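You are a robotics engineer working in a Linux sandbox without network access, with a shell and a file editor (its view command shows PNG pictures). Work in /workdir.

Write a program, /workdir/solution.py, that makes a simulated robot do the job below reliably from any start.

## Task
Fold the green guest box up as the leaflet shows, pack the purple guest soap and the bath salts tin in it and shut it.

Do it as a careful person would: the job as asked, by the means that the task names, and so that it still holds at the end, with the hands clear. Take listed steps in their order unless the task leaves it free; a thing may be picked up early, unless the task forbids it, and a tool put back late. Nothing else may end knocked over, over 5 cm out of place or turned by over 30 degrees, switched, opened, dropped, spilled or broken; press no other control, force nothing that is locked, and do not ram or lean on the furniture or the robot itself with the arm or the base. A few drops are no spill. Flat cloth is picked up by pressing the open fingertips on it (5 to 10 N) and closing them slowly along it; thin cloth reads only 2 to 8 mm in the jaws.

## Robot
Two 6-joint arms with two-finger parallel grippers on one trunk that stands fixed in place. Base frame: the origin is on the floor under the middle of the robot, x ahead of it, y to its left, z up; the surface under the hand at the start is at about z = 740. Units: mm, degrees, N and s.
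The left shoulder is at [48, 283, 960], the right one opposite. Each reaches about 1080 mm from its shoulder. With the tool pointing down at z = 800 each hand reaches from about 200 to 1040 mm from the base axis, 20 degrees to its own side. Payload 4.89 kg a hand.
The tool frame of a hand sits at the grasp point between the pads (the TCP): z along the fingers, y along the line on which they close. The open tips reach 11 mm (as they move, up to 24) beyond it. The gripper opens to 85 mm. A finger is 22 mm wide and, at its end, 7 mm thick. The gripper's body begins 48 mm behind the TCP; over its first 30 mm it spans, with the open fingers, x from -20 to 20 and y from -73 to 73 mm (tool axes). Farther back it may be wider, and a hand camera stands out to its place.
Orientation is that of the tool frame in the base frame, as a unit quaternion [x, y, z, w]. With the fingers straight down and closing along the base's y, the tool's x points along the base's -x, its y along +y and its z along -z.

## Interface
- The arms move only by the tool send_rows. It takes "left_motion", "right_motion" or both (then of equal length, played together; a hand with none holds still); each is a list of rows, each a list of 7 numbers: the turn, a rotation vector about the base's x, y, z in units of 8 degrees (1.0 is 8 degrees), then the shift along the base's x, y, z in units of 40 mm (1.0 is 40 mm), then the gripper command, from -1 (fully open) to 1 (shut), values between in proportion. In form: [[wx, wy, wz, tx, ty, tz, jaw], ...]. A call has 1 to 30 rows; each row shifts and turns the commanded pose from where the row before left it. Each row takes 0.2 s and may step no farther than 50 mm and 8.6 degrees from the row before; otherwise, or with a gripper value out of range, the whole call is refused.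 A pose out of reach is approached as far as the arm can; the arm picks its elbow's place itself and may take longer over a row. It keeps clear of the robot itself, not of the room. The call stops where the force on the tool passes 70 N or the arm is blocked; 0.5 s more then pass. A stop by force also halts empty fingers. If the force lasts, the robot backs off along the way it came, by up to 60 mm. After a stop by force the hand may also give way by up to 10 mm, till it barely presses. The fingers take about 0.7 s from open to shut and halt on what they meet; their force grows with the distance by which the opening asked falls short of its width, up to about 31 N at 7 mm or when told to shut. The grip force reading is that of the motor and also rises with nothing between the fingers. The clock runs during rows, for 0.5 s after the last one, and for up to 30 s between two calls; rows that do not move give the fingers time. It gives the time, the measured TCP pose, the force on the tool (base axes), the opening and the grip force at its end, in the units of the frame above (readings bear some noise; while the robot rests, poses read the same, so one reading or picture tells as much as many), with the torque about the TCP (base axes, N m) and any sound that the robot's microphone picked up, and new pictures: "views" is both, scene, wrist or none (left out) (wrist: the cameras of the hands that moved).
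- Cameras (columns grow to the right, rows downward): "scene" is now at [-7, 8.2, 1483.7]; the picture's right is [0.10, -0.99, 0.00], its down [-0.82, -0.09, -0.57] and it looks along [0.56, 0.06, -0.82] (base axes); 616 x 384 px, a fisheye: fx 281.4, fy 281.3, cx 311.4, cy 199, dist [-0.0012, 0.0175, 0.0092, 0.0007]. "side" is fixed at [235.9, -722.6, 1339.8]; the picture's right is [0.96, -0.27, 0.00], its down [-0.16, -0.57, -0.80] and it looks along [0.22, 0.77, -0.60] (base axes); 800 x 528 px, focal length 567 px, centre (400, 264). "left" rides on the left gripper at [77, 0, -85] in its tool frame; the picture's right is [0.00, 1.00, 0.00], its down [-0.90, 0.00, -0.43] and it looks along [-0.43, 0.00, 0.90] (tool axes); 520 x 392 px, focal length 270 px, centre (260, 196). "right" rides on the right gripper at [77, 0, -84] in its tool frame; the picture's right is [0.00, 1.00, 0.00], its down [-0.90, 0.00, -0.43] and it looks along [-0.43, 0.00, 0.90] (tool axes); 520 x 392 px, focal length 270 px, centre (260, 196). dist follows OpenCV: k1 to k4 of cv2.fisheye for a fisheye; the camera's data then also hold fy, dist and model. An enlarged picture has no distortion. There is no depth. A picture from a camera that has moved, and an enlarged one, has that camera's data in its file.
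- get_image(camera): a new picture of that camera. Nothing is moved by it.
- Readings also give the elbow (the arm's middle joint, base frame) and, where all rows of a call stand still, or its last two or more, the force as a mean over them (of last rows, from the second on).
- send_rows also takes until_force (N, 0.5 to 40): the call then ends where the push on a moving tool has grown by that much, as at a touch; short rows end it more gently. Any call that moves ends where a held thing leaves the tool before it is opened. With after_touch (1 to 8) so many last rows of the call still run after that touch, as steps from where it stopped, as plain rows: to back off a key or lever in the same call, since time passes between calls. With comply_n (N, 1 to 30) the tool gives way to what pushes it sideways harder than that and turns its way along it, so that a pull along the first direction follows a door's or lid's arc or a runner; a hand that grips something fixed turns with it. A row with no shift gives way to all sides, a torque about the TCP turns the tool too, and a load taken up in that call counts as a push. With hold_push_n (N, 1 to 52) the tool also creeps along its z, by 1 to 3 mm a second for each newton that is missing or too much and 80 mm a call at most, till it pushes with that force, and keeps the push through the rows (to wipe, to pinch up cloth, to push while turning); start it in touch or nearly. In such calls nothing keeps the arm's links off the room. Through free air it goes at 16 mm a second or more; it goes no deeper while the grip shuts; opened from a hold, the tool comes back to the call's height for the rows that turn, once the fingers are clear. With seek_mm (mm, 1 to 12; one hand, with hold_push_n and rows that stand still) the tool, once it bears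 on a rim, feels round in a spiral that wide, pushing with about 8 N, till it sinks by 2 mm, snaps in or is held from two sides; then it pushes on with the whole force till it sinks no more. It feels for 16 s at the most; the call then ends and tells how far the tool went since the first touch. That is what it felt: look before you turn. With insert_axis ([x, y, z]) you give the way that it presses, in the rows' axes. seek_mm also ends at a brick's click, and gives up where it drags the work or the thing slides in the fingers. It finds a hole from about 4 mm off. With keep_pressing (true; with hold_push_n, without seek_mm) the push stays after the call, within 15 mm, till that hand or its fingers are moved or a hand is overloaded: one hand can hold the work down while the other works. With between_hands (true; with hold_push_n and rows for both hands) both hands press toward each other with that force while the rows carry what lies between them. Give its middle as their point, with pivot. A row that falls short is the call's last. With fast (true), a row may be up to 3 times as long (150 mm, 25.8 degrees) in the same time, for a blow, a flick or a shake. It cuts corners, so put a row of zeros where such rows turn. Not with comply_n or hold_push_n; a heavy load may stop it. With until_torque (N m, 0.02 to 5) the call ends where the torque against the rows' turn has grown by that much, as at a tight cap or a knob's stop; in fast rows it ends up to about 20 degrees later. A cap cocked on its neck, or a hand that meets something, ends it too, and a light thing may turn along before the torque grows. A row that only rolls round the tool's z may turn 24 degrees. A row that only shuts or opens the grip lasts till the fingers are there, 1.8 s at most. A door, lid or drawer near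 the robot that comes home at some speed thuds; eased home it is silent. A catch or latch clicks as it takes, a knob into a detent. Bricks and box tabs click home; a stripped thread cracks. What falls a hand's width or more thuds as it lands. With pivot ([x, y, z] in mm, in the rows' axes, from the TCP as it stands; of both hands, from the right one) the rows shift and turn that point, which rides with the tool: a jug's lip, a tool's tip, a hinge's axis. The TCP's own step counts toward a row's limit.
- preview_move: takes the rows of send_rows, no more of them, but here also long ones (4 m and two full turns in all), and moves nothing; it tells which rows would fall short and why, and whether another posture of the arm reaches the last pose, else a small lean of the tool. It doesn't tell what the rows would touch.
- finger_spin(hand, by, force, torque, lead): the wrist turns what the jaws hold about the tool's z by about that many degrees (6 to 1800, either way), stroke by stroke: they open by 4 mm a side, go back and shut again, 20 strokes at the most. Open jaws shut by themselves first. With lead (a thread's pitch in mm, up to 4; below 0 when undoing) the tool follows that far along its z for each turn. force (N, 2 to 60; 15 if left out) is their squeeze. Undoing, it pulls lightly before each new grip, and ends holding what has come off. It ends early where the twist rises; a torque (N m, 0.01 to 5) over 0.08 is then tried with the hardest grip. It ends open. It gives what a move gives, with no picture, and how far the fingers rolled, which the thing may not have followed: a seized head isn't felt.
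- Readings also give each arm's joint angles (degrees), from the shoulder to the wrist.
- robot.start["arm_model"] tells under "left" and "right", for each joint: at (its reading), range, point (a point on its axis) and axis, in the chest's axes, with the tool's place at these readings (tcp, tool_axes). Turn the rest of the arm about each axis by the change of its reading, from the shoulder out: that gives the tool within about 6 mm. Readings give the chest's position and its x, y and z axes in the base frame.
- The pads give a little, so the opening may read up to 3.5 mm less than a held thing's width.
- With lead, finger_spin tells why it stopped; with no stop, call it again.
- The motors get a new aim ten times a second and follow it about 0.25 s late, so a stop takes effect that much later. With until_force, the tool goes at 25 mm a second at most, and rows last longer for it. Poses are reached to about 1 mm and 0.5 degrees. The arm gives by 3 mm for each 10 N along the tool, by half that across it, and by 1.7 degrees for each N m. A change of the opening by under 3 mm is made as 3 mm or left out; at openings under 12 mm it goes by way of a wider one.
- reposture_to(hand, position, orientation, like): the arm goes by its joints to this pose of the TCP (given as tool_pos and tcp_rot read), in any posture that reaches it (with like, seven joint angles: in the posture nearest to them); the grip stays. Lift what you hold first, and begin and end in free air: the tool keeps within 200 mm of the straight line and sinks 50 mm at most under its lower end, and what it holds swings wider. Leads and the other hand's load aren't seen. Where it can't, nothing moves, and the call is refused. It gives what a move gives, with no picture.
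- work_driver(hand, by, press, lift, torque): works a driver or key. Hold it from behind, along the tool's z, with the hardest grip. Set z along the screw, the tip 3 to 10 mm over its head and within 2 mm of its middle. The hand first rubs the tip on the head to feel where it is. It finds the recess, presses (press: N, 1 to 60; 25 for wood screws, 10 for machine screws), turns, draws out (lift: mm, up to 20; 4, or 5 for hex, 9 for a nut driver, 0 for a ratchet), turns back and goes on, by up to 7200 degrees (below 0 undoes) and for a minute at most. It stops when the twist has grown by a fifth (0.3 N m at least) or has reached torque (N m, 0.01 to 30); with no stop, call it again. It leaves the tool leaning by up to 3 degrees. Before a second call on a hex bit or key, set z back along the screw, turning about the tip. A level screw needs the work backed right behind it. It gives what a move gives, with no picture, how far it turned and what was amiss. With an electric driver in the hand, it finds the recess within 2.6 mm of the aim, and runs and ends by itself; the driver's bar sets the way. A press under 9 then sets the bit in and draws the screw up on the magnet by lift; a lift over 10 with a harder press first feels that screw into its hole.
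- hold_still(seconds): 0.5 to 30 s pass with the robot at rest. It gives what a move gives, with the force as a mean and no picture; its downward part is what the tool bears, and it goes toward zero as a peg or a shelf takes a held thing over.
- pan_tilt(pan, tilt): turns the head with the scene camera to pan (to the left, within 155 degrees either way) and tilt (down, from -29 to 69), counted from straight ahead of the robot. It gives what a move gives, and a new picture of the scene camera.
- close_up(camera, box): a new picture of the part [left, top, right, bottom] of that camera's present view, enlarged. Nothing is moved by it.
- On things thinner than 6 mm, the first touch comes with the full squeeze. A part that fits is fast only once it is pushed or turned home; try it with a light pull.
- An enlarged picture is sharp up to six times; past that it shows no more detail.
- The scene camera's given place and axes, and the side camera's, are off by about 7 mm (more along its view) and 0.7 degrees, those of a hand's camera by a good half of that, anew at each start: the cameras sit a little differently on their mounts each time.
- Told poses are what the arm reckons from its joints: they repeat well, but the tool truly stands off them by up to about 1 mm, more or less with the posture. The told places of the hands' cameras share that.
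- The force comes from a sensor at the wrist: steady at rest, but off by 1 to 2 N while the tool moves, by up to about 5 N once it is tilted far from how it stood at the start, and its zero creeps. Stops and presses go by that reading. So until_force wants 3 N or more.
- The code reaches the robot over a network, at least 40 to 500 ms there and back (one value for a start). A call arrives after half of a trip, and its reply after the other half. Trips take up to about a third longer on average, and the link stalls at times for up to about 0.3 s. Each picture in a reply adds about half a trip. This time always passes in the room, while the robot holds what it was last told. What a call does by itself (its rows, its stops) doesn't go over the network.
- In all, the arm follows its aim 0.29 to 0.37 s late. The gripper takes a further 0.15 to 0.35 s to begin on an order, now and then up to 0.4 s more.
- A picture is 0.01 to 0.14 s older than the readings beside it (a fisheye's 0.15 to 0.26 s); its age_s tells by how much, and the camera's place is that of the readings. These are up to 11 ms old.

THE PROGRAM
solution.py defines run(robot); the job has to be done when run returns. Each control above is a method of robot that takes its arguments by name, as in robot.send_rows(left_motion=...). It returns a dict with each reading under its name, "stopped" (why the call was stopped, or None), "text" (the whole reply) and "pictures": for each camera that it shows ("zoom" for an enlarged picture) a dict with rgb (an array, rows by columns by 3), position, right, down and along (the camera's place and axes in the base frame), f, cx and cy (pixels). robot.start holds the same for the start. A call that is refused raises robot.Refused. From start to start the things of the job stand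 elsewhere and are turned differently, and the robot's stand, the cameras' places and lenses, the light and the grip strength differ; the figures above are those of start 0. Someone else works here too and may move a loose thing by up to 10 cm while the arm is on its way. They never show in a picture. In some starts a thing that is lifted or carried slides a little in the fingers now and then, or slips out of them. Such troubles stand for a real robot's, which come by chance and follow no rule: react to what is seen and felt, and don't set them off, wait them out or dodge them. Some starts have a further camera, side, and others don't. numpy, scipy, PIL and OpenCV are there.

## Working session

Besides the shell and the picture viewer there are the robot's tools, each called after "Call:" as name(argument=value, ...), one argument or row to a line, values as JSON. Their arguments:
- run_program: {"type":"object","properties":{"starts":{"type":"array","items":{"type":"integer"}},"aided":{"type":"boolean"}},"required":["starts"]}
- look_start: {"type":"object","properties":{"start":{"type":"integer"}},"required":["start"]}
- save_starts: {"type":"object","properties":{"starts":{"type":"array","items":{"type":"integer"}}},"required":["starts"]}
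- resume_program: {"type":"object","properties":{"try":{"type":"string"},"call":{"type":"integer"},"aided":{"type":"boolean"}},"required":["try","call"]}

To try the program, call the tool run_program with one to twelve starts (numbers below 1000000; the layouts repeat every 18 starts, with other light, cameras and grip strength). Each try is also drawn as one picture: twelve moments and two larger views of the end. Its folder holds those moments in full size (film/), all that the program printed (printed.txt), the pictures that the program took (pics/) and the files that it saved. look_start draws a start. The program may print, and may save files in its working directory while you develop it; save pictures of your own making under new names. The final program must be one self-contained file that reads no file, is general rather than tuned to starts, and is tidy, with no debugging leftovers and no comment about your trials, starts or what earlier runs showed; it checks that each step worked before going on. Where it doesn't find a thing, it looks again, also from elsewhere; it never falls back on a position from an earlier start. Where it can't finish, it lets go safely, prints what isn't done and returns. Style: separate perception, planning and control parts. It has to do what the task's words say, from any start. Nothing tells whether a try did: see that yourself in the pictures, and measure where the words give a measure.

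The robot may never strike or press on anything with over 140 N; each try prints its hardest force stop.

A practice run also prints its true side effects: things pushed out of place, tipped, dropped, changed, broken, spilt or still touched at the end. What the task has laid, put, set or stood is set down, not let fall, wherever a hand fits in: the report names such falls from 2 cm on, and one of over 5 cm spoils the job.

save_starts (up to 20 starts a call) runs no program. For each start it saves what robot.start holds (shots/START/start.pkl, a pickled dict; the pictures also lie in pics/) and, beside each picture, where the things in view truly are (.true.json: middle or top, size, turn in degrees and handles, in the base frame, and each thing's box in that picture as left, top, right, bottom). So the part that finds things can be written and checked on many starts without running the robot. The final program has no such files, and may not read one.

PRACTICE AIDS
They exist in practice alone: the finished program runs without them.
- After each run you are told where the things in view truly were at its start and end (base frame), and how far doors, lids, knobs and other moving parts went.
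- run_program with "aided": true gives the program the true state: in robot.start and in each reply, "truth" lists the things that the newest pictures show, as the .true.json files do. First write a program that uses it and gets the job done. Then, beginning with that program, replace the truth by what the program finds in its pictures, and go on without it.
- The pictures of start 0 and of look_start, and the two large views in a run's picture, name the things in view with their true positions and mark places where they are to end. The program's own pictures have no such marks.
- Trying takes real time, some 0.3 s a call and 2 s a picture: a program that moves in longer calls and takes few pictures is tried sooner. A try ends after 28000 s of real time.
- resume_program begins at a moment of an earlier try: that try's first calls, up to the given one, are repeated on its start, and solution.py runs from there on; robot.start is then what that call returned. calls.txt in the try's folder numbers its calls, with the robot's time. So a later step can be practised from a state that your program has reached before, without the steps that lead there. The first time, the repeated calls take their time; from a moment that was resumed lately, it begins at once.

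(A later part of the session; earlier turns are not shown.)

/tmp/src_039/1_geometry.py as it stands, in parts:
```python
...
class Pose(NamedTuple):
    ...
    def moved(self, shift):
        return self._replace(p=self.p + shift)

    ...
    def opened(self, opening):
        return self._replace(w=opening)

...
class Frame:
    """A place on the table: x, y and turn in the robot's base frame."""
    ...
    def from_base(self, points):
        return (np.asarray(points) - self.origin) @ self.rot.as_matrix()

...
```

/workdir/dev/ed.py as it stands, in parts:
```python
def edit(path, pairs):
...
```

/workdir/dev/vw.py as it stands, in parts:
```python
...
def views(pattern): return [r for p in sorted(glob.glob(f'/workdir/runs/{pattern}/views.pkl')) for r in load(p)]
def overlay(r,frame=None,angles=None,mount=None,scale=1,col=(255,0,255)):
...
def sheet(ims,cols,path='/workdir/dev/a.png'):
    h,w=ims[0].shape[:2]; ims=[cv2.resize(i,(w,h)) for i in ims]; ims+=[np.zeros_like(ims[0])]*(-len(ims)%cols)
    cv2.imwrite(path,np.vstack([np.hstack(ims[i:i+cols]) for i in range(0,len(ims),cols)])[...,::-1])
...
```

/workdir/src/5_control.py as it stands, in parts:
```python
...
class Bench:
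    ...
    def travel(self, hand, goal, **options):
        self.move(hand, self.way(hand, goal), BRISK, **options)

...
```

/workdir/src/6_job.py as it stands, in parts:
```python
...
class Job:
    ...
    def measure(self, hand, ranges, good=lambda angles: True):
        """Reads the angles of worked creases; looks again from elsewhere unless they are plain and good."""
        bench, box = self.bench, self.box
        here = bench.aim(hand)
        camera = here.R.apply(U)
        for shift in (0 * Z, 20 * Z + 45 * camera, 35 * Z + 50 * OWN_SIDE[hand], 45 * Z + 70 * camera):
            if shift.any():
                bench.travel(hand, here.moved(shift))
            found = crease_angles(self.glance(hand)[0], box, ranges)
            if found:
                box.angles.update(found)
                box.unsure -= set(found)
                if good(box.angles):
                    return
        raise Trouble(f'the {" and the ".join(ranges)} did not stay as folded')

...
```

```bash
cd /workdir; cat src/5_control.py; cat dev/hook.py; cat dev/vw.py; cat dev/sum.py
```

```text
# ======================================================================================
# Control
# ======================================================================================

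CAREFUL, BRISK, SLOW = (30, 7), (45, 8.5), (10, 2.5)


class Arms:
    """Plays paths of poses as rows, and keeps track of where each hand was last sent."""

    def __init__(self, robot):
        self.robot = robot
        self.reading = robot.start
        self.offset = {hand: np.zeros(3) for hand in HANDS}
        self.aim = {hand: self.measured(hand) for hand in HANDS}
        self.clicks = 0

    def measured(self, hand):
        reading = self.reading
        return Pose(reading[hand + '_tool_pos'] + self.offset[hand], Rotation.from_quat(reading[hand + '_tcp_rot']),
                    float(np.clip(reading[hand + '_gripper_width'], 0, 85)))

    def force(self, hand):
        return vec(*self.reading[hand + '_contact_force'])

    def torque(self, hand):
        return vec(*self.reading[hand + '_torque'])

    def sync(self, hand):
        """Counts further rows from where the hand stands, which takes out its lasting error."""
        self.aim[hand] = self.measured(hand).opened(self.aim[hand].w)

    def picture(self, hand):
        self.sync(hand)
        picture = self.robot.get_image(camera=hand)['pictures'][hand]
        return {**picture, 'position': picture['position'] + self.offset[hand]}

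    def fell_short(self, hand):
        return np.linalg.norm(self.measured(hand).p - self.aim[hand].p) > 5 + .6 * np.linalg.norm(self.force(hand))

    def rows(self, paths, pace):
        """Yields, row by row, each hand's row and the pose that it leads to."""
        last = dict(self.aim)
        for poses in zip(*paths.values()):
            legs = {hand: (pose.p - last[hand].p, (pose.R * last[hand].R.inv()).as_rotvec(degrees=True))
                    for hand, pose in zip(paths, poses)}
            count = int(np.ceil(max(max(np.linalg.norm(shift) / pace[0], np.linalg.norm(spin) / pace[1], .5)
                                    for shift, spin in legs.values()) - 1e-6))
            for _ in range(count):
                row = {}
                for (hand, (shift, spin)), pose in zip(legs.items(), poses):
                    R = Rotation.from_rotvec(spin / count, degrees=True) * last[hand].R
                    last[hand] = Pose(last[hand].p + shift / count, R, pose.w)
                    jaw = float(np.clip(1 - pose.w / 42.5, -1, 1))
                    row[hand] = ((spin / count / 8).tolist() + (shift / count / 40).tolist() + [jaw], last[hand])
                yield row

    def play(self, paths, pace=CAREFUL, carrying=False, **options):
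        """Runs paths of the base frame; returns why they were stopped, or None.

        Card that springs off the fingers stops a call as a lost load does; unless the hand is
        carrying something, the path then goes on.
        """
        rows = list(self.rows(paths, pace))
        while rows:
            batch = rows[:30]
            self.reading = self.robot.send_rows(
                **{hand + '_motion': [row[hand][0] for row in batch] for hand in paths}, **options)
            self.clicks += self.reading['text'].partition('heard:')[2].count('click')
            stopped = self.reading['stopped']
            if not stopped:
                self.aim.update({hand: batch[-1][hand][1] for hand in paths})
                for hand in filter(self.fell_short, paths):
                    self.sync(hand)
                    return f'the {hand} arm does not reach'
                rows = rows[30:]
                continue
            aims = dict(self.aim)
            for hand in HANDS:
                self.sync(hand)
            number = re.search(r'row (\d+)', stopped)
            done = min(int(number.group(1)), len(batch)) if number else len(batch)
            self.aim.update({hand: self.aim[hand].opened(batch[done - 1][hand][1].w) for hand in paths})
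            if carrying or 'held thing left' not in stopped:
                return stopped
            rest = rows[max(min(done, len(rows) - 1), 0):]
            paths = {hand: [row[hand][1] if hand in row else aims[hand] for row in rest] for hand in HANDS}
            rows = list(self.rows(paths, pace))
        return None


class Bench:
    """Both hands and their cameras at work on the box. Poses and forces are in the box's frame."""
    GAP = 6

    def __init__(self, robot):
        self.arms = Arms(robot)
        self.box = BoxState(Frame(420, -80, 0))
        self.mounts = {}
        self.held = None
        self.load = None

    def aim(self, hand):
        return self.box.frame.pose_from_base(self.arms.aim[hand])

    def measured(self, hand):
        return self.box.frame.pose_from_base(self.arms.measured(hand))

    def force(self, hand):
        return self.box.frame.rot.inv().apply(self.arms.force(hand))

    def view(self, hand):
        return View(self.arms.picture(hand), self.mounts.get(hand))

    def play(self, hand, path, pace=CAREFUL, **options):
        return self.arms.play({hand: [self.box.frame.pose_to_base(pose) for pose in path]}, pace, **options)

    def move(self, hand, path, pace=CAREFUL, **options):
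        stopped = self.play(hand, path, pace, **options)
        if stopped:
            raise Trouble(stopped)

    def way(self, hand, goal, height=CLEAR):
        """Up, across and down to the goal."""
        here = self.aim(hand)
        ends = [pose.at_height(height) for pose in (here, goal) if pose.tips[2] < height - 1]
        return ends + [goal]

    def travel(self, hand, goal, **options):
        self.move(hand, self.way(hand, goal), BRISK, **options)

    def park(self, *hands):
        for hand in hands:
            goal = self.box.frame.pose_from_base(parked(hand))
            if np.linalg.norm(goal.p - self.aim(hand).p) > 5:
                self.travel(hand, goal)

    def press(self, hand, pose, depth, height=CLEAR):
        """Sets the fingers on the card and leans on it; the arm's give sets the force."""
        self.move(hand, self.way(hand, pose.moved(12 * Z), height), BRISK)
        free = self.force(hand)
        self.move(hand, [pose.moved(z * Z) for z in (3, -1, -depth / 2, -depth)])
        if not .8 * depth < (self.force(hand) - free)[2] < 4.5 * depth:
            raise Trouble('the hand did not come to rest on the box')

    def lift_off(self, hand, height=CLEAR):
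        pose = self.aim(hand)
        pose = pose.opened(min(85, pose.w + 4))
        self.move(hand, [pose.moved(6 * Z), pose.moved(14 * Z), pose.at_height(max(height, pose.tips[2] + 28))], BRISK)

    def hold(self, hold, height=CLEAR):
        self.press(*hold, height)
        self.held = hold

    def release(self, height=CLEAR):
        if self.held:
            hand, self.held = self.held.hand, None
            self.lift_off(hand, height)

    def drag(self, hand, goal):
        """Slides the box to the frame goal under two fingertips; it turns along only if both bear on it."""
        free = self.arms.torque(hand)
        self.press(hand, dragging(hand), 8)
        for _ in range(3):
            pose = self.aim(hand)
            uneven = (self.arms.torque(hand) - free) @ self.arms.aim[hand].R.apply(U)
            if abs(uneven) < .1:
                break
            self.move(hand, [tips_at(pose.tips, pose.R * turn(U, 1.7 * uneven), pose.w)])
        pose = self.aim(hand)
        stopped = self.arms.play({hand: [frame.pose_to_base(pose) for frame in sliding(self.box.frame, goal)]}, SLOW)
        if stopped:
            raise Trouble(stopped)
        self.box.frame = goal
        self.lift_off(hand)

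    def feel_table(self, fold):
        """Touches the table beside the edge. Returns the shift that makes heights true there,
        the height that the fingers read at the table, and the force that they read off it."""
        hand = fold.hand
        self.move(hand, [fold.beside(self.GAP, 12), fold.beside(self.GAP, 5)], BRISK)
        error, free = fold.lowest(self.measured(hand)) - 5, self.force(hand)
        self.move(hand, [fold.beside(self.GAP, z - error) for z in (2, 0, -1.5, -2.5)])
        table = fold.lowest(self.measured(hand))
        return (table - error) * Z, table, free

    def lift_edge(self, fold, skim):
        """Leans on a flat panel's edge and gets a finger under it.

        Returns the shift from the planned path to the edge as it was felt, or None if it got away.
        """
        hand, gap = fold.hand, -2
        level, table, free = self.feel_table(fold)
        path = [fold.beside(self.GAP, skim + .6)] + [fold.beside(x, skim) for x in (self.GAP, self.GAP / 2, 0, gap)]
        for _ in range(5):
            self.move(hand, [pose.moved(level) for pose in path])
            force = self.force(hand) - free
            push = force @ fold.out
            if push > max(6, 4.5 + .6 * force[2]):
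                shift = level + (gap + 1.8) * fold.out
                self.move(hand, [pose.moved(shift) for pose in fold.handover(skim)])
                if (self.force(hand) - free) @ fold.out > 2:
                    return shift
                break
            if fold.lowest(self.measured(hand)) > table + 1.4:
                break
            gap -= np.clip((8 - push) / 2.5, .6, 2)
            path = [fold.beside(gap, skim)]
        self.move(hand, [self.aim(hand).moved(5 * Z), fold.beside(self.GAP, 20), fold.beside(self.GAP, CLEAR)])
        return None

    def draw_sides(self):
        """Draws the sides upright by the back ears, and keeps the box held down by them."""
        for _ in range(3):
            self.move('right', self.way('right', drawing(72, 35)) + [drawing(72, 8)], BRISK)
            free = self.force('right')
            self.move('right', [drawing(72, 2)] + [drawing(sides, -1.5) for sides in (*range(72, 91, 3), 92)]
                      + [drawing(92, -3), drawing(92, -6), drawing(92, -6)])
            self.held = Hold('right', drawing(92, 0), 6)
            if (self.force('right') - free)[2] > 7:
                return
            self.release()
        raise Trouble('the fingers missed the back ears')

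    def leave_back_ears(self):
        """Strokes the ears inward as the fingers come off them."""
        pose = self.aim('right')
        self.move('right', [pose.moved(vec(0, *step)) for step in ((3, 3), (7, 4), (11, 5))])
        self.release()

    def pinch_front_wall(self):
        """Tilts the hand along the rolled wall until the palm is just over it, and closes on it."""
        self.move('left', [front_seat(*step, 8.8) for step in ((14, 84), (28, 74), (40, 64), (48, 58), (48, 53))])
        if self.force('left')[2] > 12:
            raise Trouble('the inner wall did not roll over the ears')
        self.move('left', [front_seat(48, 53, 4)] * 4)

    def seat_tabs(self):
        """Presses the pinched wall's top down with the palm, harder step by step; True if both tabs clicked."""
        before, palm = self.arms.clicks, 52
        for opening in (4,) * 9 + (9,) * 2:
            if self.arms.clicks >= before + 2:
                break
            palm -= np.clip((62 - self.force('left')[2]) / 3, 0, 4)
            self.move('left', [front_seat(48, palm, 4).opened(opening)] * 3)
        centred = front_seat(48, 52, 4).moved(-1.5 * V)
        self.move('left', [front_seat(48, 52, 4)] + [centred.opened(22)] * 3
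                  + [centred.moved(12 * Z).opened(22), centred.at_height(CLEAR).opened(30)])
        return self.arms.clicks >= before + 2

    def holds(self, item):
        return abs(self.measured('left').w - item.width + .5) < 2.5

    def pick(self, item, foot, yaw):
        """Grips an item with the left hand, unless the fingers meet something on their way down."""
        pose = gripping(item, foot, yaw, 16)
        self.move('left', [pose.moved(20 * Z)], BRISK)
        if not self.play('left', [pose], until_force=8):
            self.move('left', [pose.opened(item.width - 4)] * 4)
        if not self.holds(item):
            raise Trouble(f'the {item.name} was not gripped')
        self.load = item, self.box.frame.pose_to_base(self.aim('left'))

    def carry(self, item, goal):
        for _ in range(3):
            stopped = self.play('left', self.way('left', goal, CARRY), carrying=True)
            if not self.holds(item):
                raise Trouble(f'the {item.name} slipped from the fingers')
            if not stopped:
                return

    def set_down(self, item, foot):
        """Lowers the item until it stands, and lets go of it; False if it was lost before."""
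        pose = self.aim('left')
        self.play('left', [pose.at_height(foot + 24)], carrying=True)
        self.play('left', [pose.at_height(foot - 3)], carrying=True, until_force=5)
        stood, self.load = self.holds(item), None
        pose = self.aim('left').opened(item.width + 6)
        self.play('left', [pose] * 3 + [pose.moved(20 * Z), pose.at_height(CLEAR)])
        return stood

    def put_back(self):
        """Returns an item that is still in the fingers to where it was taken from."""
        if self.load and self.holds(self.load[0]):
            item, origin = self.load[0], self.box.frame.pose_from_base(self.load[1])
            self.play('left', self.way('left', origin.at_height(CLEAR)), carrying=True)
            self.set_down(item, origin.tips[2])
        self.load = None


# ================= DEV HOOK =================
import pickle, time, traceback
np.set_printoptions(precision=1, suppress=True, linewidth=200)
TRIES = 3
def log(*a):
    with open('log.txt', 'a') as f: print(*a, file=f)
def fm(v, n=1): return '(' + ' '.join(f'{x + 0:.{n}f}'.replace('-0.0', '0') for x in v) + ')'
REF = {('green guest box', 'centre'): (0, 0), ('inside', 'top'): (0, -1.34), ('back wall', 'pivot'): (0, -62), ('front wall', 'pivot'): (0, 62), ('left side', 'pivot'): (81, 0), ('right side', 'pivot'): (-81, 0)}
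FLAT = {'lid': ((0, -116.1), ['back wall']), 'lid flap': ((0, -232.95), ['back wall', 'lid']), 'left lid wing': ((77.4, -175.1), ['back wall', 'lid']), 'right lid wing': ((-77.4, -175.1), ['back wall', 'lid']),
        'wall top': ((0, 116.05), ['front wall']), 'inner wall': ((0, 120.7), ['front wall', 'wall top']), 'left back ear': ((108.7, -59.65), ['left side']), 'left front ear': ((108.7, 59.65), ['left side']),
        'right back ear': ((-108.7, -59.65), ['right side']), 'right front ear': ((-108.7, 59.65), ['right side'])}
def mine(n): return n.replace('left', 'far').replace('right', 'near').replace('lid wing', 'wing').replace('lid flap', 'flap')
DEV = {'truth': {}, 'seen': {}, 'n': 0, 'step': '', 'bench': None}
def true_frame():
    seen = DEV['seen']; P = []; Q = []
    for (n, k), p in REF.items():
        if n in seen: P.append(p); Q.append(seen[n][k][:2])
    for n, (p, chain) in FLAT.items():
        if n in seen and all(abs(DEV['truth'].get(c, {'now': 9})['now']) < 3 for c in chain): P.append(p); Q.append(seen[n]['pivot'][:2])
    if len(P) < 2 or np.ptp(np.array(P), axis=0).max() < 50: return None
    P = np.array(P, float); Q = np.array(Q, float); p = P - P.mean(0); q = Q - Q.mean(0)
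    a = np.degrees(np.arctan2((p[:, 0] * q[:, 1] - p[:, 1] * q[:, 0]).sum(), (p * q).sum()))
    return Frame(*(Q.mean(0) - turn(Z, a).apply([*P.mean(0), 0])[:2]), a)
def true_angles(src='truth'): return {mine(n): t['now'] for n, t in DEV[src].items() if 'now' in t}
def short(an): return ' '.join(''.join(w[0] for w in n.split()).upper() + f'={a:.0f}' for n, a in sorted(an.items()) if abs(a) > 1.5)
class Spy:
    def __init__(s, robot): s.r = robot; s.start = robot.start; s.Refused = robot.Refused; s.note(robot.start)
    def note(s, r):
        if r.get('truth'):
            DEV['seen'] = {t['name'].replace('green guest box ', ''): t for t in r['truth']}; DEV['truth'].update(DEV['seen'])
    def __getattr__(s, k):
        def call(*a, **kw):
            r = getattr(s.r, k)(*a, **kw); DEV['n'] += 1; s.note(r); DEV['clock'] = r.get('clock', DEV.get('clock', 0))
            b = DEV['bench']
            for cam, pic in (r.get('pictures') or {}).items():
                tf = true_frame()
                rec = dict(n=DEV['n'], step=DEV['step'], cam=cam, pic={**pic, 'rgb': cv2.imencode('.png', np.asarray(pic['rgb']))[1]}, angles=dict(b.box.angles), unsure=set(b.box.unsure), held=bool(b.held), offset=b.arms.offset.get(cam), prior=b.box.frame.place,
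                           true=tf and tf.place, true_angles=true_angles(), seen=DEV['seen'], mount=b.mounts.get(cam))
                with open('views.pkl', 'ab') as f: pickle.dump(rec, f)
            return r
        return call
PROBE = ()
CHUNK = {}
_send = Arms.play
def _play(self, paths, *a, **kw):
    import sys
    f = sys._getframe(1); direct = True
    while f.f_code.co_name in ('play', 'move', 'travel', '_play'): direct &= f.f_code.co_name != 'travel'; f = f.f_back
    n = len(list(paths.values())[0]); k = CHUNK.get(f.f_code.co_name)
    if k and direct and n > k + 2:
        for i in range(0, n, k):
            r = _play(self, {h: p[i:i + k] for h, p in paths.items()}, *a, **kw)
            if r: break
        return r
    r = _send(self, paths, *a, **kw); b = DEV['bench']; msg = ''
    for h in paths:
        m, c = b.measured(h), b.aim(h)
        msg += f" {h[0].upper()}{fm(m.tips)} e{fm(m.p - c.p)} F{fm(b.force(h), 0)} w{m.w:.1f}"
        if f.f_code.co_name in ('drag', 'press'): msg += f' T{self.torque(h) @ self.aim[h].R.apply(U):.2f}'
    extra = [l[:150] for l in self.reading['text'].split('\n') if l and not re.match(r'(clock|(left|right) joints allow|(left|right)_\w+( angles)?:|chest|head|stops so far)', l)]
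    n = DEV['n']
    if f.f_code.co_name in PROBE and direct and DEV['truth']:
        self.robot.get_image(camera='scene'); tf = true_frame()
        extra += ['|', short(true_angles('seen')), tf and fm(np.r_[b.box.frame.from_base(tf.origin)[:2], tf.place[2] - b.box.frame.place[2]]), *[f"TILT{t['tilt']}" for k, t in DEV['seen'].items() if k == 'green guest box' and t['tilt']]]
    log(f"  #{n} {f.f_code.co_name} t{DEV['clock']:.0f}{msg}", r or '', *extra)
    return r
Arms.play = _play
_locate = locate_box
def locate_box(view, box, held):
    t0 = time.process_time(); s = _locate(view, box, held); tf = true_frame(); f = s and s.frame
    ref = tf or box.frame
    err = f and np.r_[ref.from_base(f.origin)[:2], f.place[2] - ref.place[2]]
    log(f"#{DEV['n']} LOC", 'FAIL' if not f else ('err' if tf else 'moved') + fm(err), 'truemoved' + fm(np.r_[box.frame.from_base(tf.origin)[:2], tf.place[2] - box.frame.place[2]]) if tf else '', short(true_angles('seen')),
        *[f"TILT{t['tilt']}" for n, t in DEV['seen'].items() if n == 'green guest box' and t['tilt']], f'{time.process_time() - t0:.1f}s')
    return s
_range = crease_angles
def crease_angles(view, box, ranges):
    t0 = time.process_time(); r = _range(view, box, ranges)
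    log(f"#{DEV['n']} RANGE", *[f"{k} {r[k] if r else -1:.0f} true {true_angles().get(k)}" for k in ranges], f'{time.process_time() - t0:.1f}s')
    return r
_item = find_item
def find_item(view, item, centre, floor, *a):
    f = _item(view, item, centre, floor, *a); t = DEV['seen'].get('purple guest soap' if item is SOAP else 'bath salts tin')
    log(f"#{DEV['n']} ITEM {item.name} floor {floor}", f and (fm(f.place - [*t['centre'][:2], t['yaw']]) if t else fm(f.place)), t and ('true', fm(DEV['bench'].box.frame.from_base(t['centre'])), t['tilt']))
    return f
_cal = Job.calibrate
def calibrate(self, hand):
    _cal(self, hand); tf = true_frame()
    log(f"#{DEV['n']} CAL {hand} mount", np.round(self.bench.mounts[hand], 2).tolist(), 'frame', fm(self.box.frame.place), tf and 'err' + fm(self.box.frame.place - tf.place))
Job.calibrate = calibrate
_drag = Bench.drag
def drag(self, hand, goal):
    log(f"#{DEV['n']} DRAG {hand}", fm(goal.place - self.box.frame.place)); _drag(self, hand, goal)
Bench.drag = drag
_attempt = Job.attempt
def attempt(self, action, tries=3):
    DEV['step'] = name = getattr(action, 'func', action).__name__ + ' ' + ' '.join(getattr(a, 'name', a) for a in getattr(action, 'args', []))
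    DEV['bench'] = self.bench
    def logged():
        log(f"#{DEV['n']} == {name} t{DEV.get('clock', 0):.0f}")
        with open('states.pkl', 'ab') as f:
            pickle.dump(dict(n=DEV['n'], step=name, place=self.box.frame.place, angles=dict(self.box.angles), unsure=set(self.box.unsure), offset=dict(self.bench.arms.offset), mounts=dict(self.bench.mounts), clicks=self.bench.arms.clicks,
                             aim={h: (p.p, p.R.as_quat(), p.w) for h, p in self.bench.arms.aim.items()}, held=[k for k, v in HOLDS.items() if v is self.bench.held][:1],
                             obstacles=self.placer and [(o.frame.place, *o[1:]) for o in self.placer.obstacles], placer=self.placer and (self.placer.home, self.placer.near_limit)), f)
        try: action()
        except Exception as e:
            log(f"#{DEV['n']} !! {type(e).__name__} {e}", '' if isinstance(e, Trouble) else traceback.format_exc()); raise
    return _attempt(self, logged, min(tries, TRIES))
Job.attempt = attempt
_run = run
def run(robot):
    try: _run(Spy(robot))
    except Exception as e: log('CRASH', traceback.format_exc()); print('CRASH', repr(e))
"""helpers for offline work on views.pkl"""
import glob,pickle,sys,time,numpy as np
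for f in sorted(glob.glob('/workdir/src/[1234]_*.py')): exec(open(f).read())
np.set_printoptions(precision=1,suppress=True,linewidth=220)
def load(path):
    out=[]
    with open(path,'rb') as f:
        while True:
            try: r=pickle.load(f)
            except EOFError: return out
            r['pic']['rgb']=cv2.imdecode(r['pic']['rgb'],1); r['run']=path.split('/')[-2]; out.append(r)
def views(pattern): return [r for p in sorted(glob.glob(f'/workdir/runs/{pattern}/views.pkl')) for r in load(p)]
def overlay(r,frame=None,angles=None,mount=None,scale=1,col=(255,0,255)):
    v=View(r['pic'],r['mount'] if mount is None else mount); im=cv2.resize(r['pic']['rgb'],None,fx=scale,fy=scale,interpolation=cv2.INTER_CUBIC)
    frame=frame or (r['true'] is not None and Frame(*r['true']))
    if frame and col:
        for p in box_shape(r['true_angles'] if angles is None else angles).values():
            px=(v.project(frame.to_base(p))+.5)*scale-.5
            cv2.polylines(im,[np.round(np.clip(px,-5e3,5e3)*16).astype(np.int32)],True,col,1,cv2.LINE_AA,4)
    cv2.putText(im,f"{r['run'][4:]} #{r['n']} {r['cam']} {r['step']}",(4,14),0,.5,(255,255,0),1)
    return im
def sheet(ims,cols,path='/workdir/dev/a.png'):
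    h,w=ims[0].shape[:2]; ims=[cv2.resize(i,(w,h)) for i in ims]; ims+=[np.zeros_like(ims[0])]*(-len(ims)%cols)
    cv2.imwrite(path,np.vstack([np.hstack(ims[i:i+cols]) for i in range(0,len(ims),cols)])[...,::-1])
def matches_img(r,frame,angles,mount,scale=2,reach=2.5):
    v=View(r['pic'],mount); m=EdgeMatches(v,frame,angles,reach); im=overlay(r,scale=scale,col=None)
    e=m.misses(frame,panel_moves(angles))
    for p,ee,w in zip(m.found,e,m.weights): cv2.circle(im,tuple(np.round((p+.5)*scale-.5).astype(int)),2,(255,0,0) if abs(ee)>1.3 else (0,255,255) if w==1 else (255,255,0),-1)
    cv2.putText(im,f'{len(e)}/{len(m.expected)}',(4,34),0,.5,(255,255,0),1)
    return im
"""sum.py RUNS : short summary of each run's log"""
import sys,re,glob
for d in sum([sorted(glob.glob(f'/workdir/runs/{a}*')) for a in sys.argv[1:]],[]):
    L=open(d+'/log.txt').read().split('\n'); step=''; out=[]; rng=[]; drags=0; lifts={}
    for l in L:
        m=re.match(r'#(\d+) == (.*) t(\d+)',l)
        if m: step=m.group(2).replace('fold_edge ','').replace('fold_ear ','').strip(); t=m.group(3); continue
        n=l.split()[0] if l.strip() else ''
        if '!!' in l or 'CRASH' in l: out.append(f'\n   {step}: {l[:150]}')
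        elif 'LOC FAIL' in l: out.append(f'LF{n}({step})')
        elif ' LOC ' in l:
            m=re.search(r'LOC \w+\((\S+) (\S+) (\S+)\)',l); e=[float(x) for x in m.groups()]
            if 'LOC err' in l and (max(map(abs,e[:2]))>3 or abs(e[2])>1.2): out.append(f'ERR{n}{e}')
            m=re.search(r'moved\((\S+) (\S+) (\S+)\)',l)
            if m and max(abs(float(x)) for x in m.groups())>12: out.append(f'MOVED{n}({step}){m.groups()}')
            if 'TILT' in l: out.append(f'TILT{n}')
        elif 'RANGE' in l: rng.append('/'.join(f"{''.join(w[0] for w in k.split()).upper()}{a}:{b[:b.index('.')] if '.' in b else ''}" for k,a,b in re.findall(r'([a-z ]+?) (-?\d+) true (\S+)',l.split('RANGE')[1])))
        elif 'DRAG' in l: drags+=1
        elif ' feel_table ' in l: lifts[step]=lifts.get(step,0)+.5
        elif 'passed its limit' in l or 'blocked' in l or 'not reach' in l: out.append(f'STOP{n}({step})')
        elif 'click' in l: out.append('click'+re.search(r'F\(.*?\)',l).group(0))
    print(d.split('/')[-1],f't={t} drags={drags}',{k:v for k,v in lifts.items() if v>1} or '',*out); print('   ',*rng); print('   ',open(d+'/printed.txt').read().strip()[:200])
```

```bash
cd /workdir; python3 dev/sum.py 039 041 042 037 | grep -o 'start[0-9]*\|[NF]W-\?[0-9]*:[0-9]* ' | tr '\n' ' ' | sed 's/start/\nstart/g'; cat > dev/t1.py <<'E'
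exec(open('/workdir/dev/vw.py').read())
R=[r for r in views('042_start34') if 'wing' in r['step']]
for r in R: print(r['n'],r['step'],r['unsure'],r['true_angles'].get('near wing'),r['true_angles'].get('far wing'), Frame(*r['prior']).from_base(r['pic']['position']))
sheet([overlay(r,Frame(*r['prior']),col=None) for r in R],3)
E
python3 dev/t1.py
```

```text
start20 NW97:95  FW-1:95  FW96:95  
start22 NW99:95  FW-1:95  FW96:95  
start36 NW98:95  FW-1:95  FW96:95  
start49 NW98:95  FW-1:95  FW96:95  
start23 NW98:95  FW-1:95  FW96:95  
start27 NW-1:95  NW96:95  FW-1:95  FW96:95  
start28 NW98:95  FW-1:95  FW96:95  
start29 NW97:95  FW-1:95  FW96:95  
start30 NW97:95  FW-1:95  FW96:95  
start32 NW97:95  FW-1:95  FW96:95  
start33 NW97:95  FW-1:95  FW96:95  
start34 NW-1:95  NW-1:95  NW59:95  NW98:95  FW-1:95  FW96:95  
start18 
start19 NW98:95  FW-1:95  FW96:95  
start26 NW57:95  NW99:95  FW-1:95  FW96:95  
start31 124 fold_edge near wing set() 0.0 0.1 [ -2.   75.8 199.1]
129 fold_edge near wing set() 0.0 0.1 [ -0.9  75.7 198.9]
131 fold_edge near wing set() 0.0 0.1 [ 50.2 -26.6 154.8]
135 fold_edge near wing {'near wing'} 0.0 0.2 [-215.6 -196.5  209.6]
143 fold_edge near wing {'near wing'} 95.5 0.2 [-215.  -198.   208.7]
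145 fold_edge near wing {'near wing'} 95.5 0.2 [-261.  -199.9  229.6]
147 fold_edge near wing {'near wing'} 95.5 0.2 [-215.3 -246.1  244.9]
149 fold_edge near wing set() 95.5 0.2 [-286.  -200.6  255.5]
153 fold_edge far wing set() 95.5 0.2 [ -2.4  75.7 199.7]
158 fold_edge far wing set() 95.4 0.2 [ -0.5  75.7 198. ]
160 fold_edge far wing set() 95.4 0.2 [ -1.5 -29.  166.5]
164 fold_edge far wing {'far wing'} 95.4 0.2 [  66.5 -194.7  207.8]
172 fold_edge far wing {'far wing'} 95.4 95.5 [  63.1 -192.6  206.8]
174 fold_edge far wing {'far wing'} 95.4 95.5 [  18.3 -196.7  225.8]
```

View /workdir/dev/a.png

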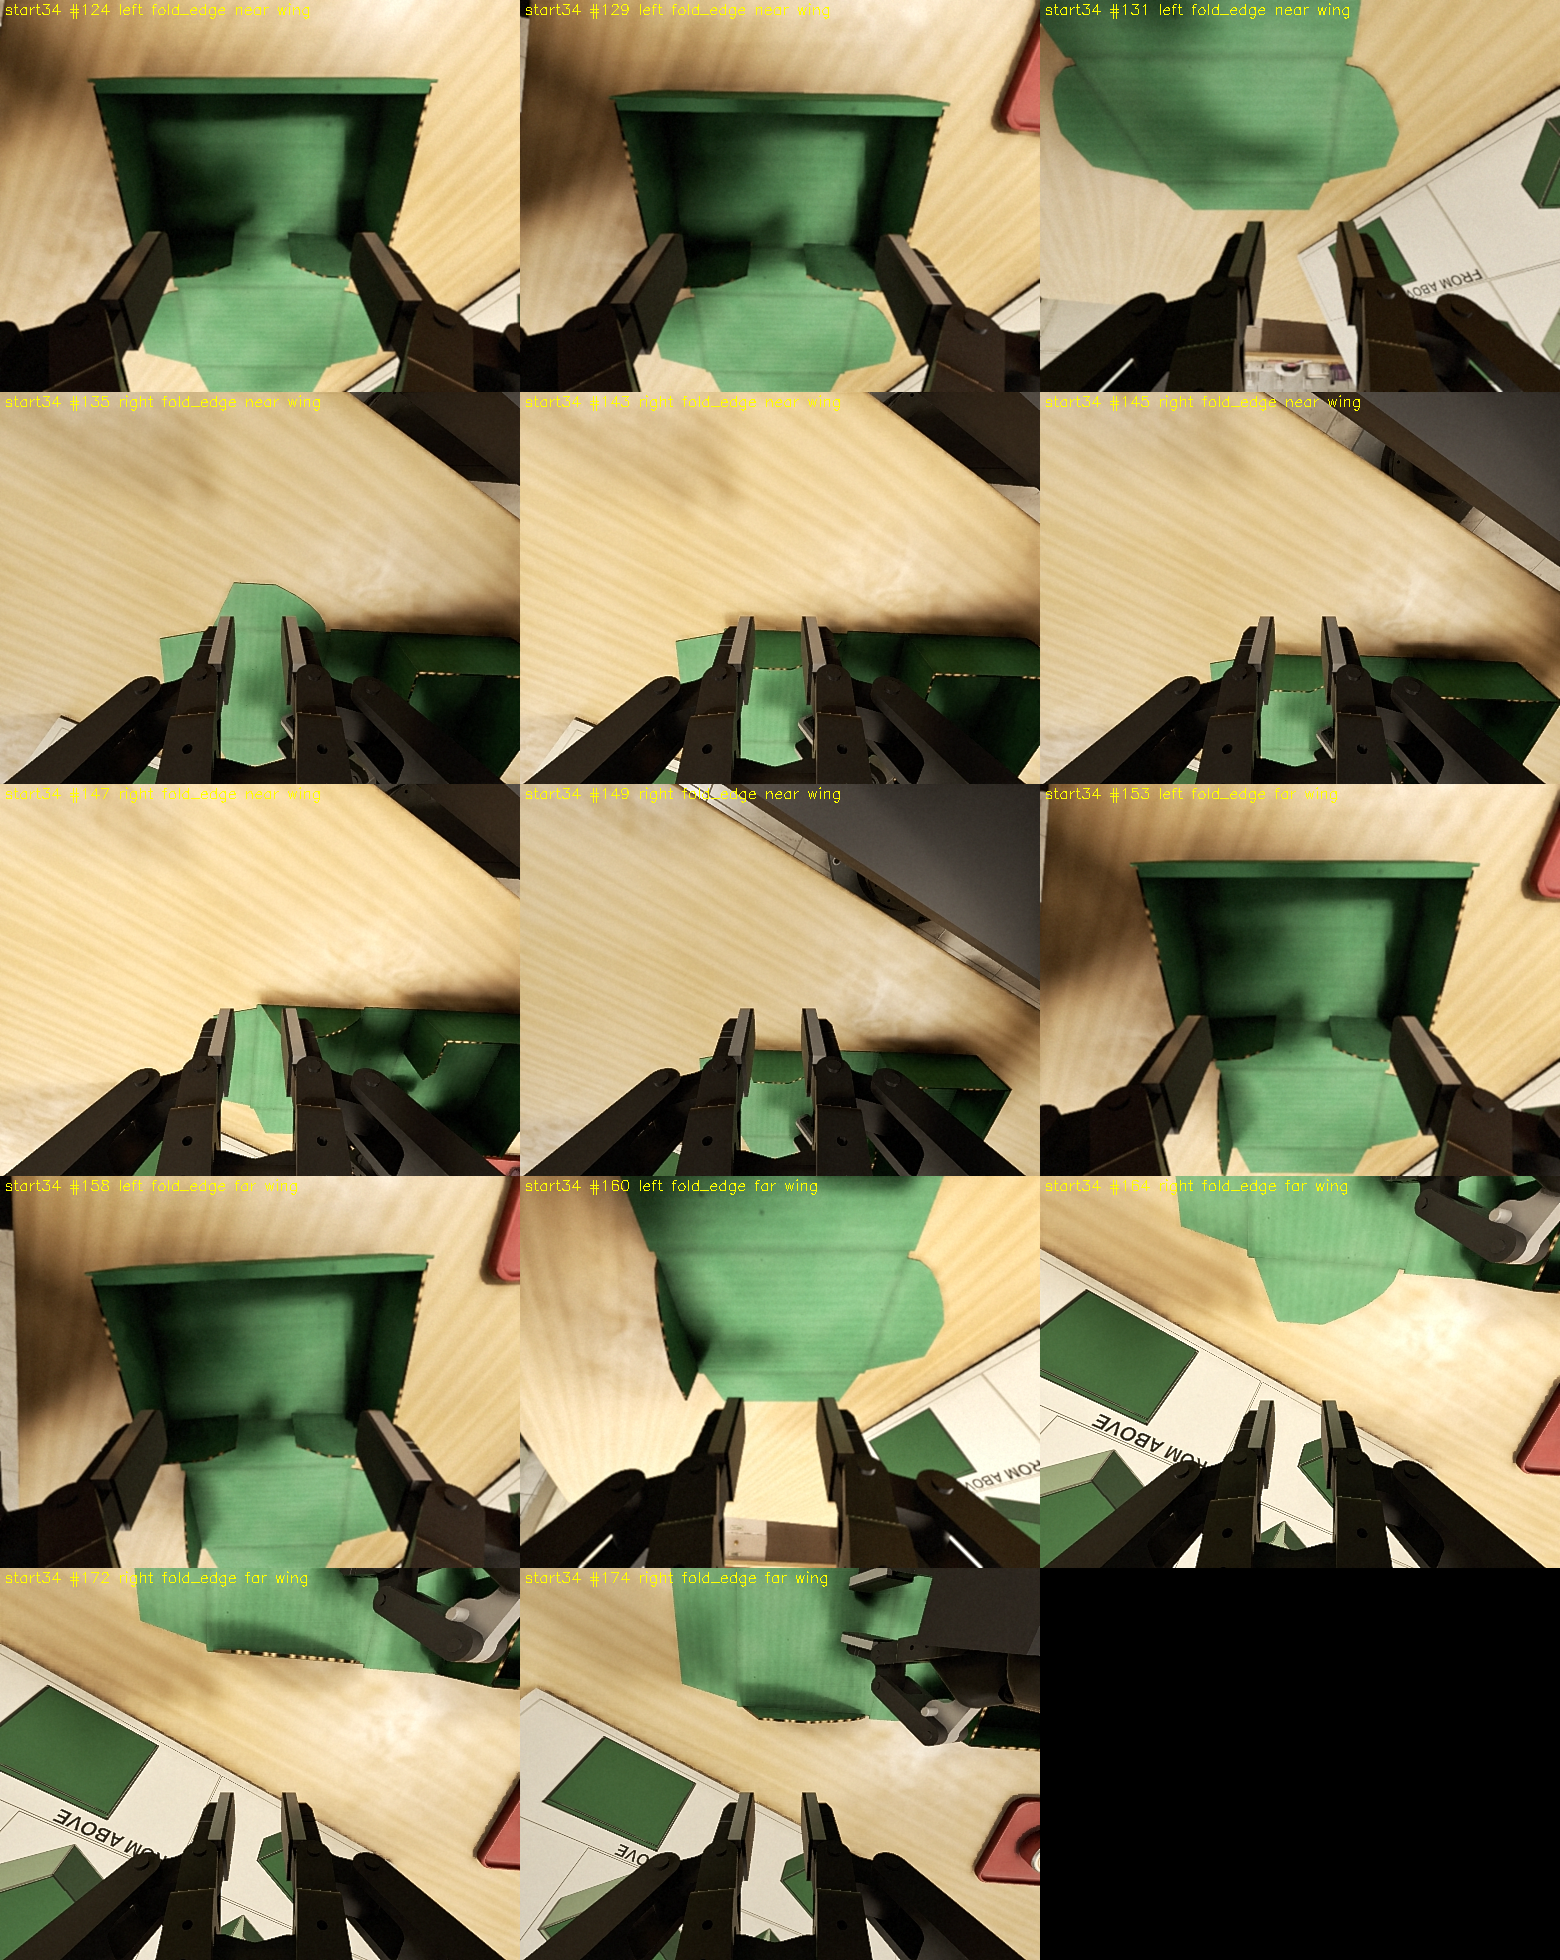

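```bash
cd /workdir; rm -rf /tmp/src_042; cp -r src /tmp/src_042; python3 - <<'E'
exec(open('dev/ed.py').read())
edit('6_job.py',[("bench.travel(hand, here.moved(shift))","bench.travel(hand, here.moved(shift).opened(85))")])
E
grep -n "opened(85)" src/6_job.py; timeout 500 python3 dev/dry2.py 3 17 2>&1 | tail -12; dev/build.sh dev/hook.py; python3 -c "import solution"
```

```text
87:                bench.travel(hand, here.moved(shift).opened(85))
3 [ 394. -116.   27.] t=344 joint 8 near wing/right j2; arms 9 roll_front_wall/link/w3; leaflet 15 far wing/right f-1; table 34 crease_back_wall/right link;
17 [ 413. -187.   14.] t=364 joint 7 near wing/right j2; arms 9 roll_front_wall/link/w3; leaflet 23 far wing/right f1; table 34 crease_back_wall/right link; near back ear:[ 30. -80.   4.]g[23. 74.][23. 44.]
```

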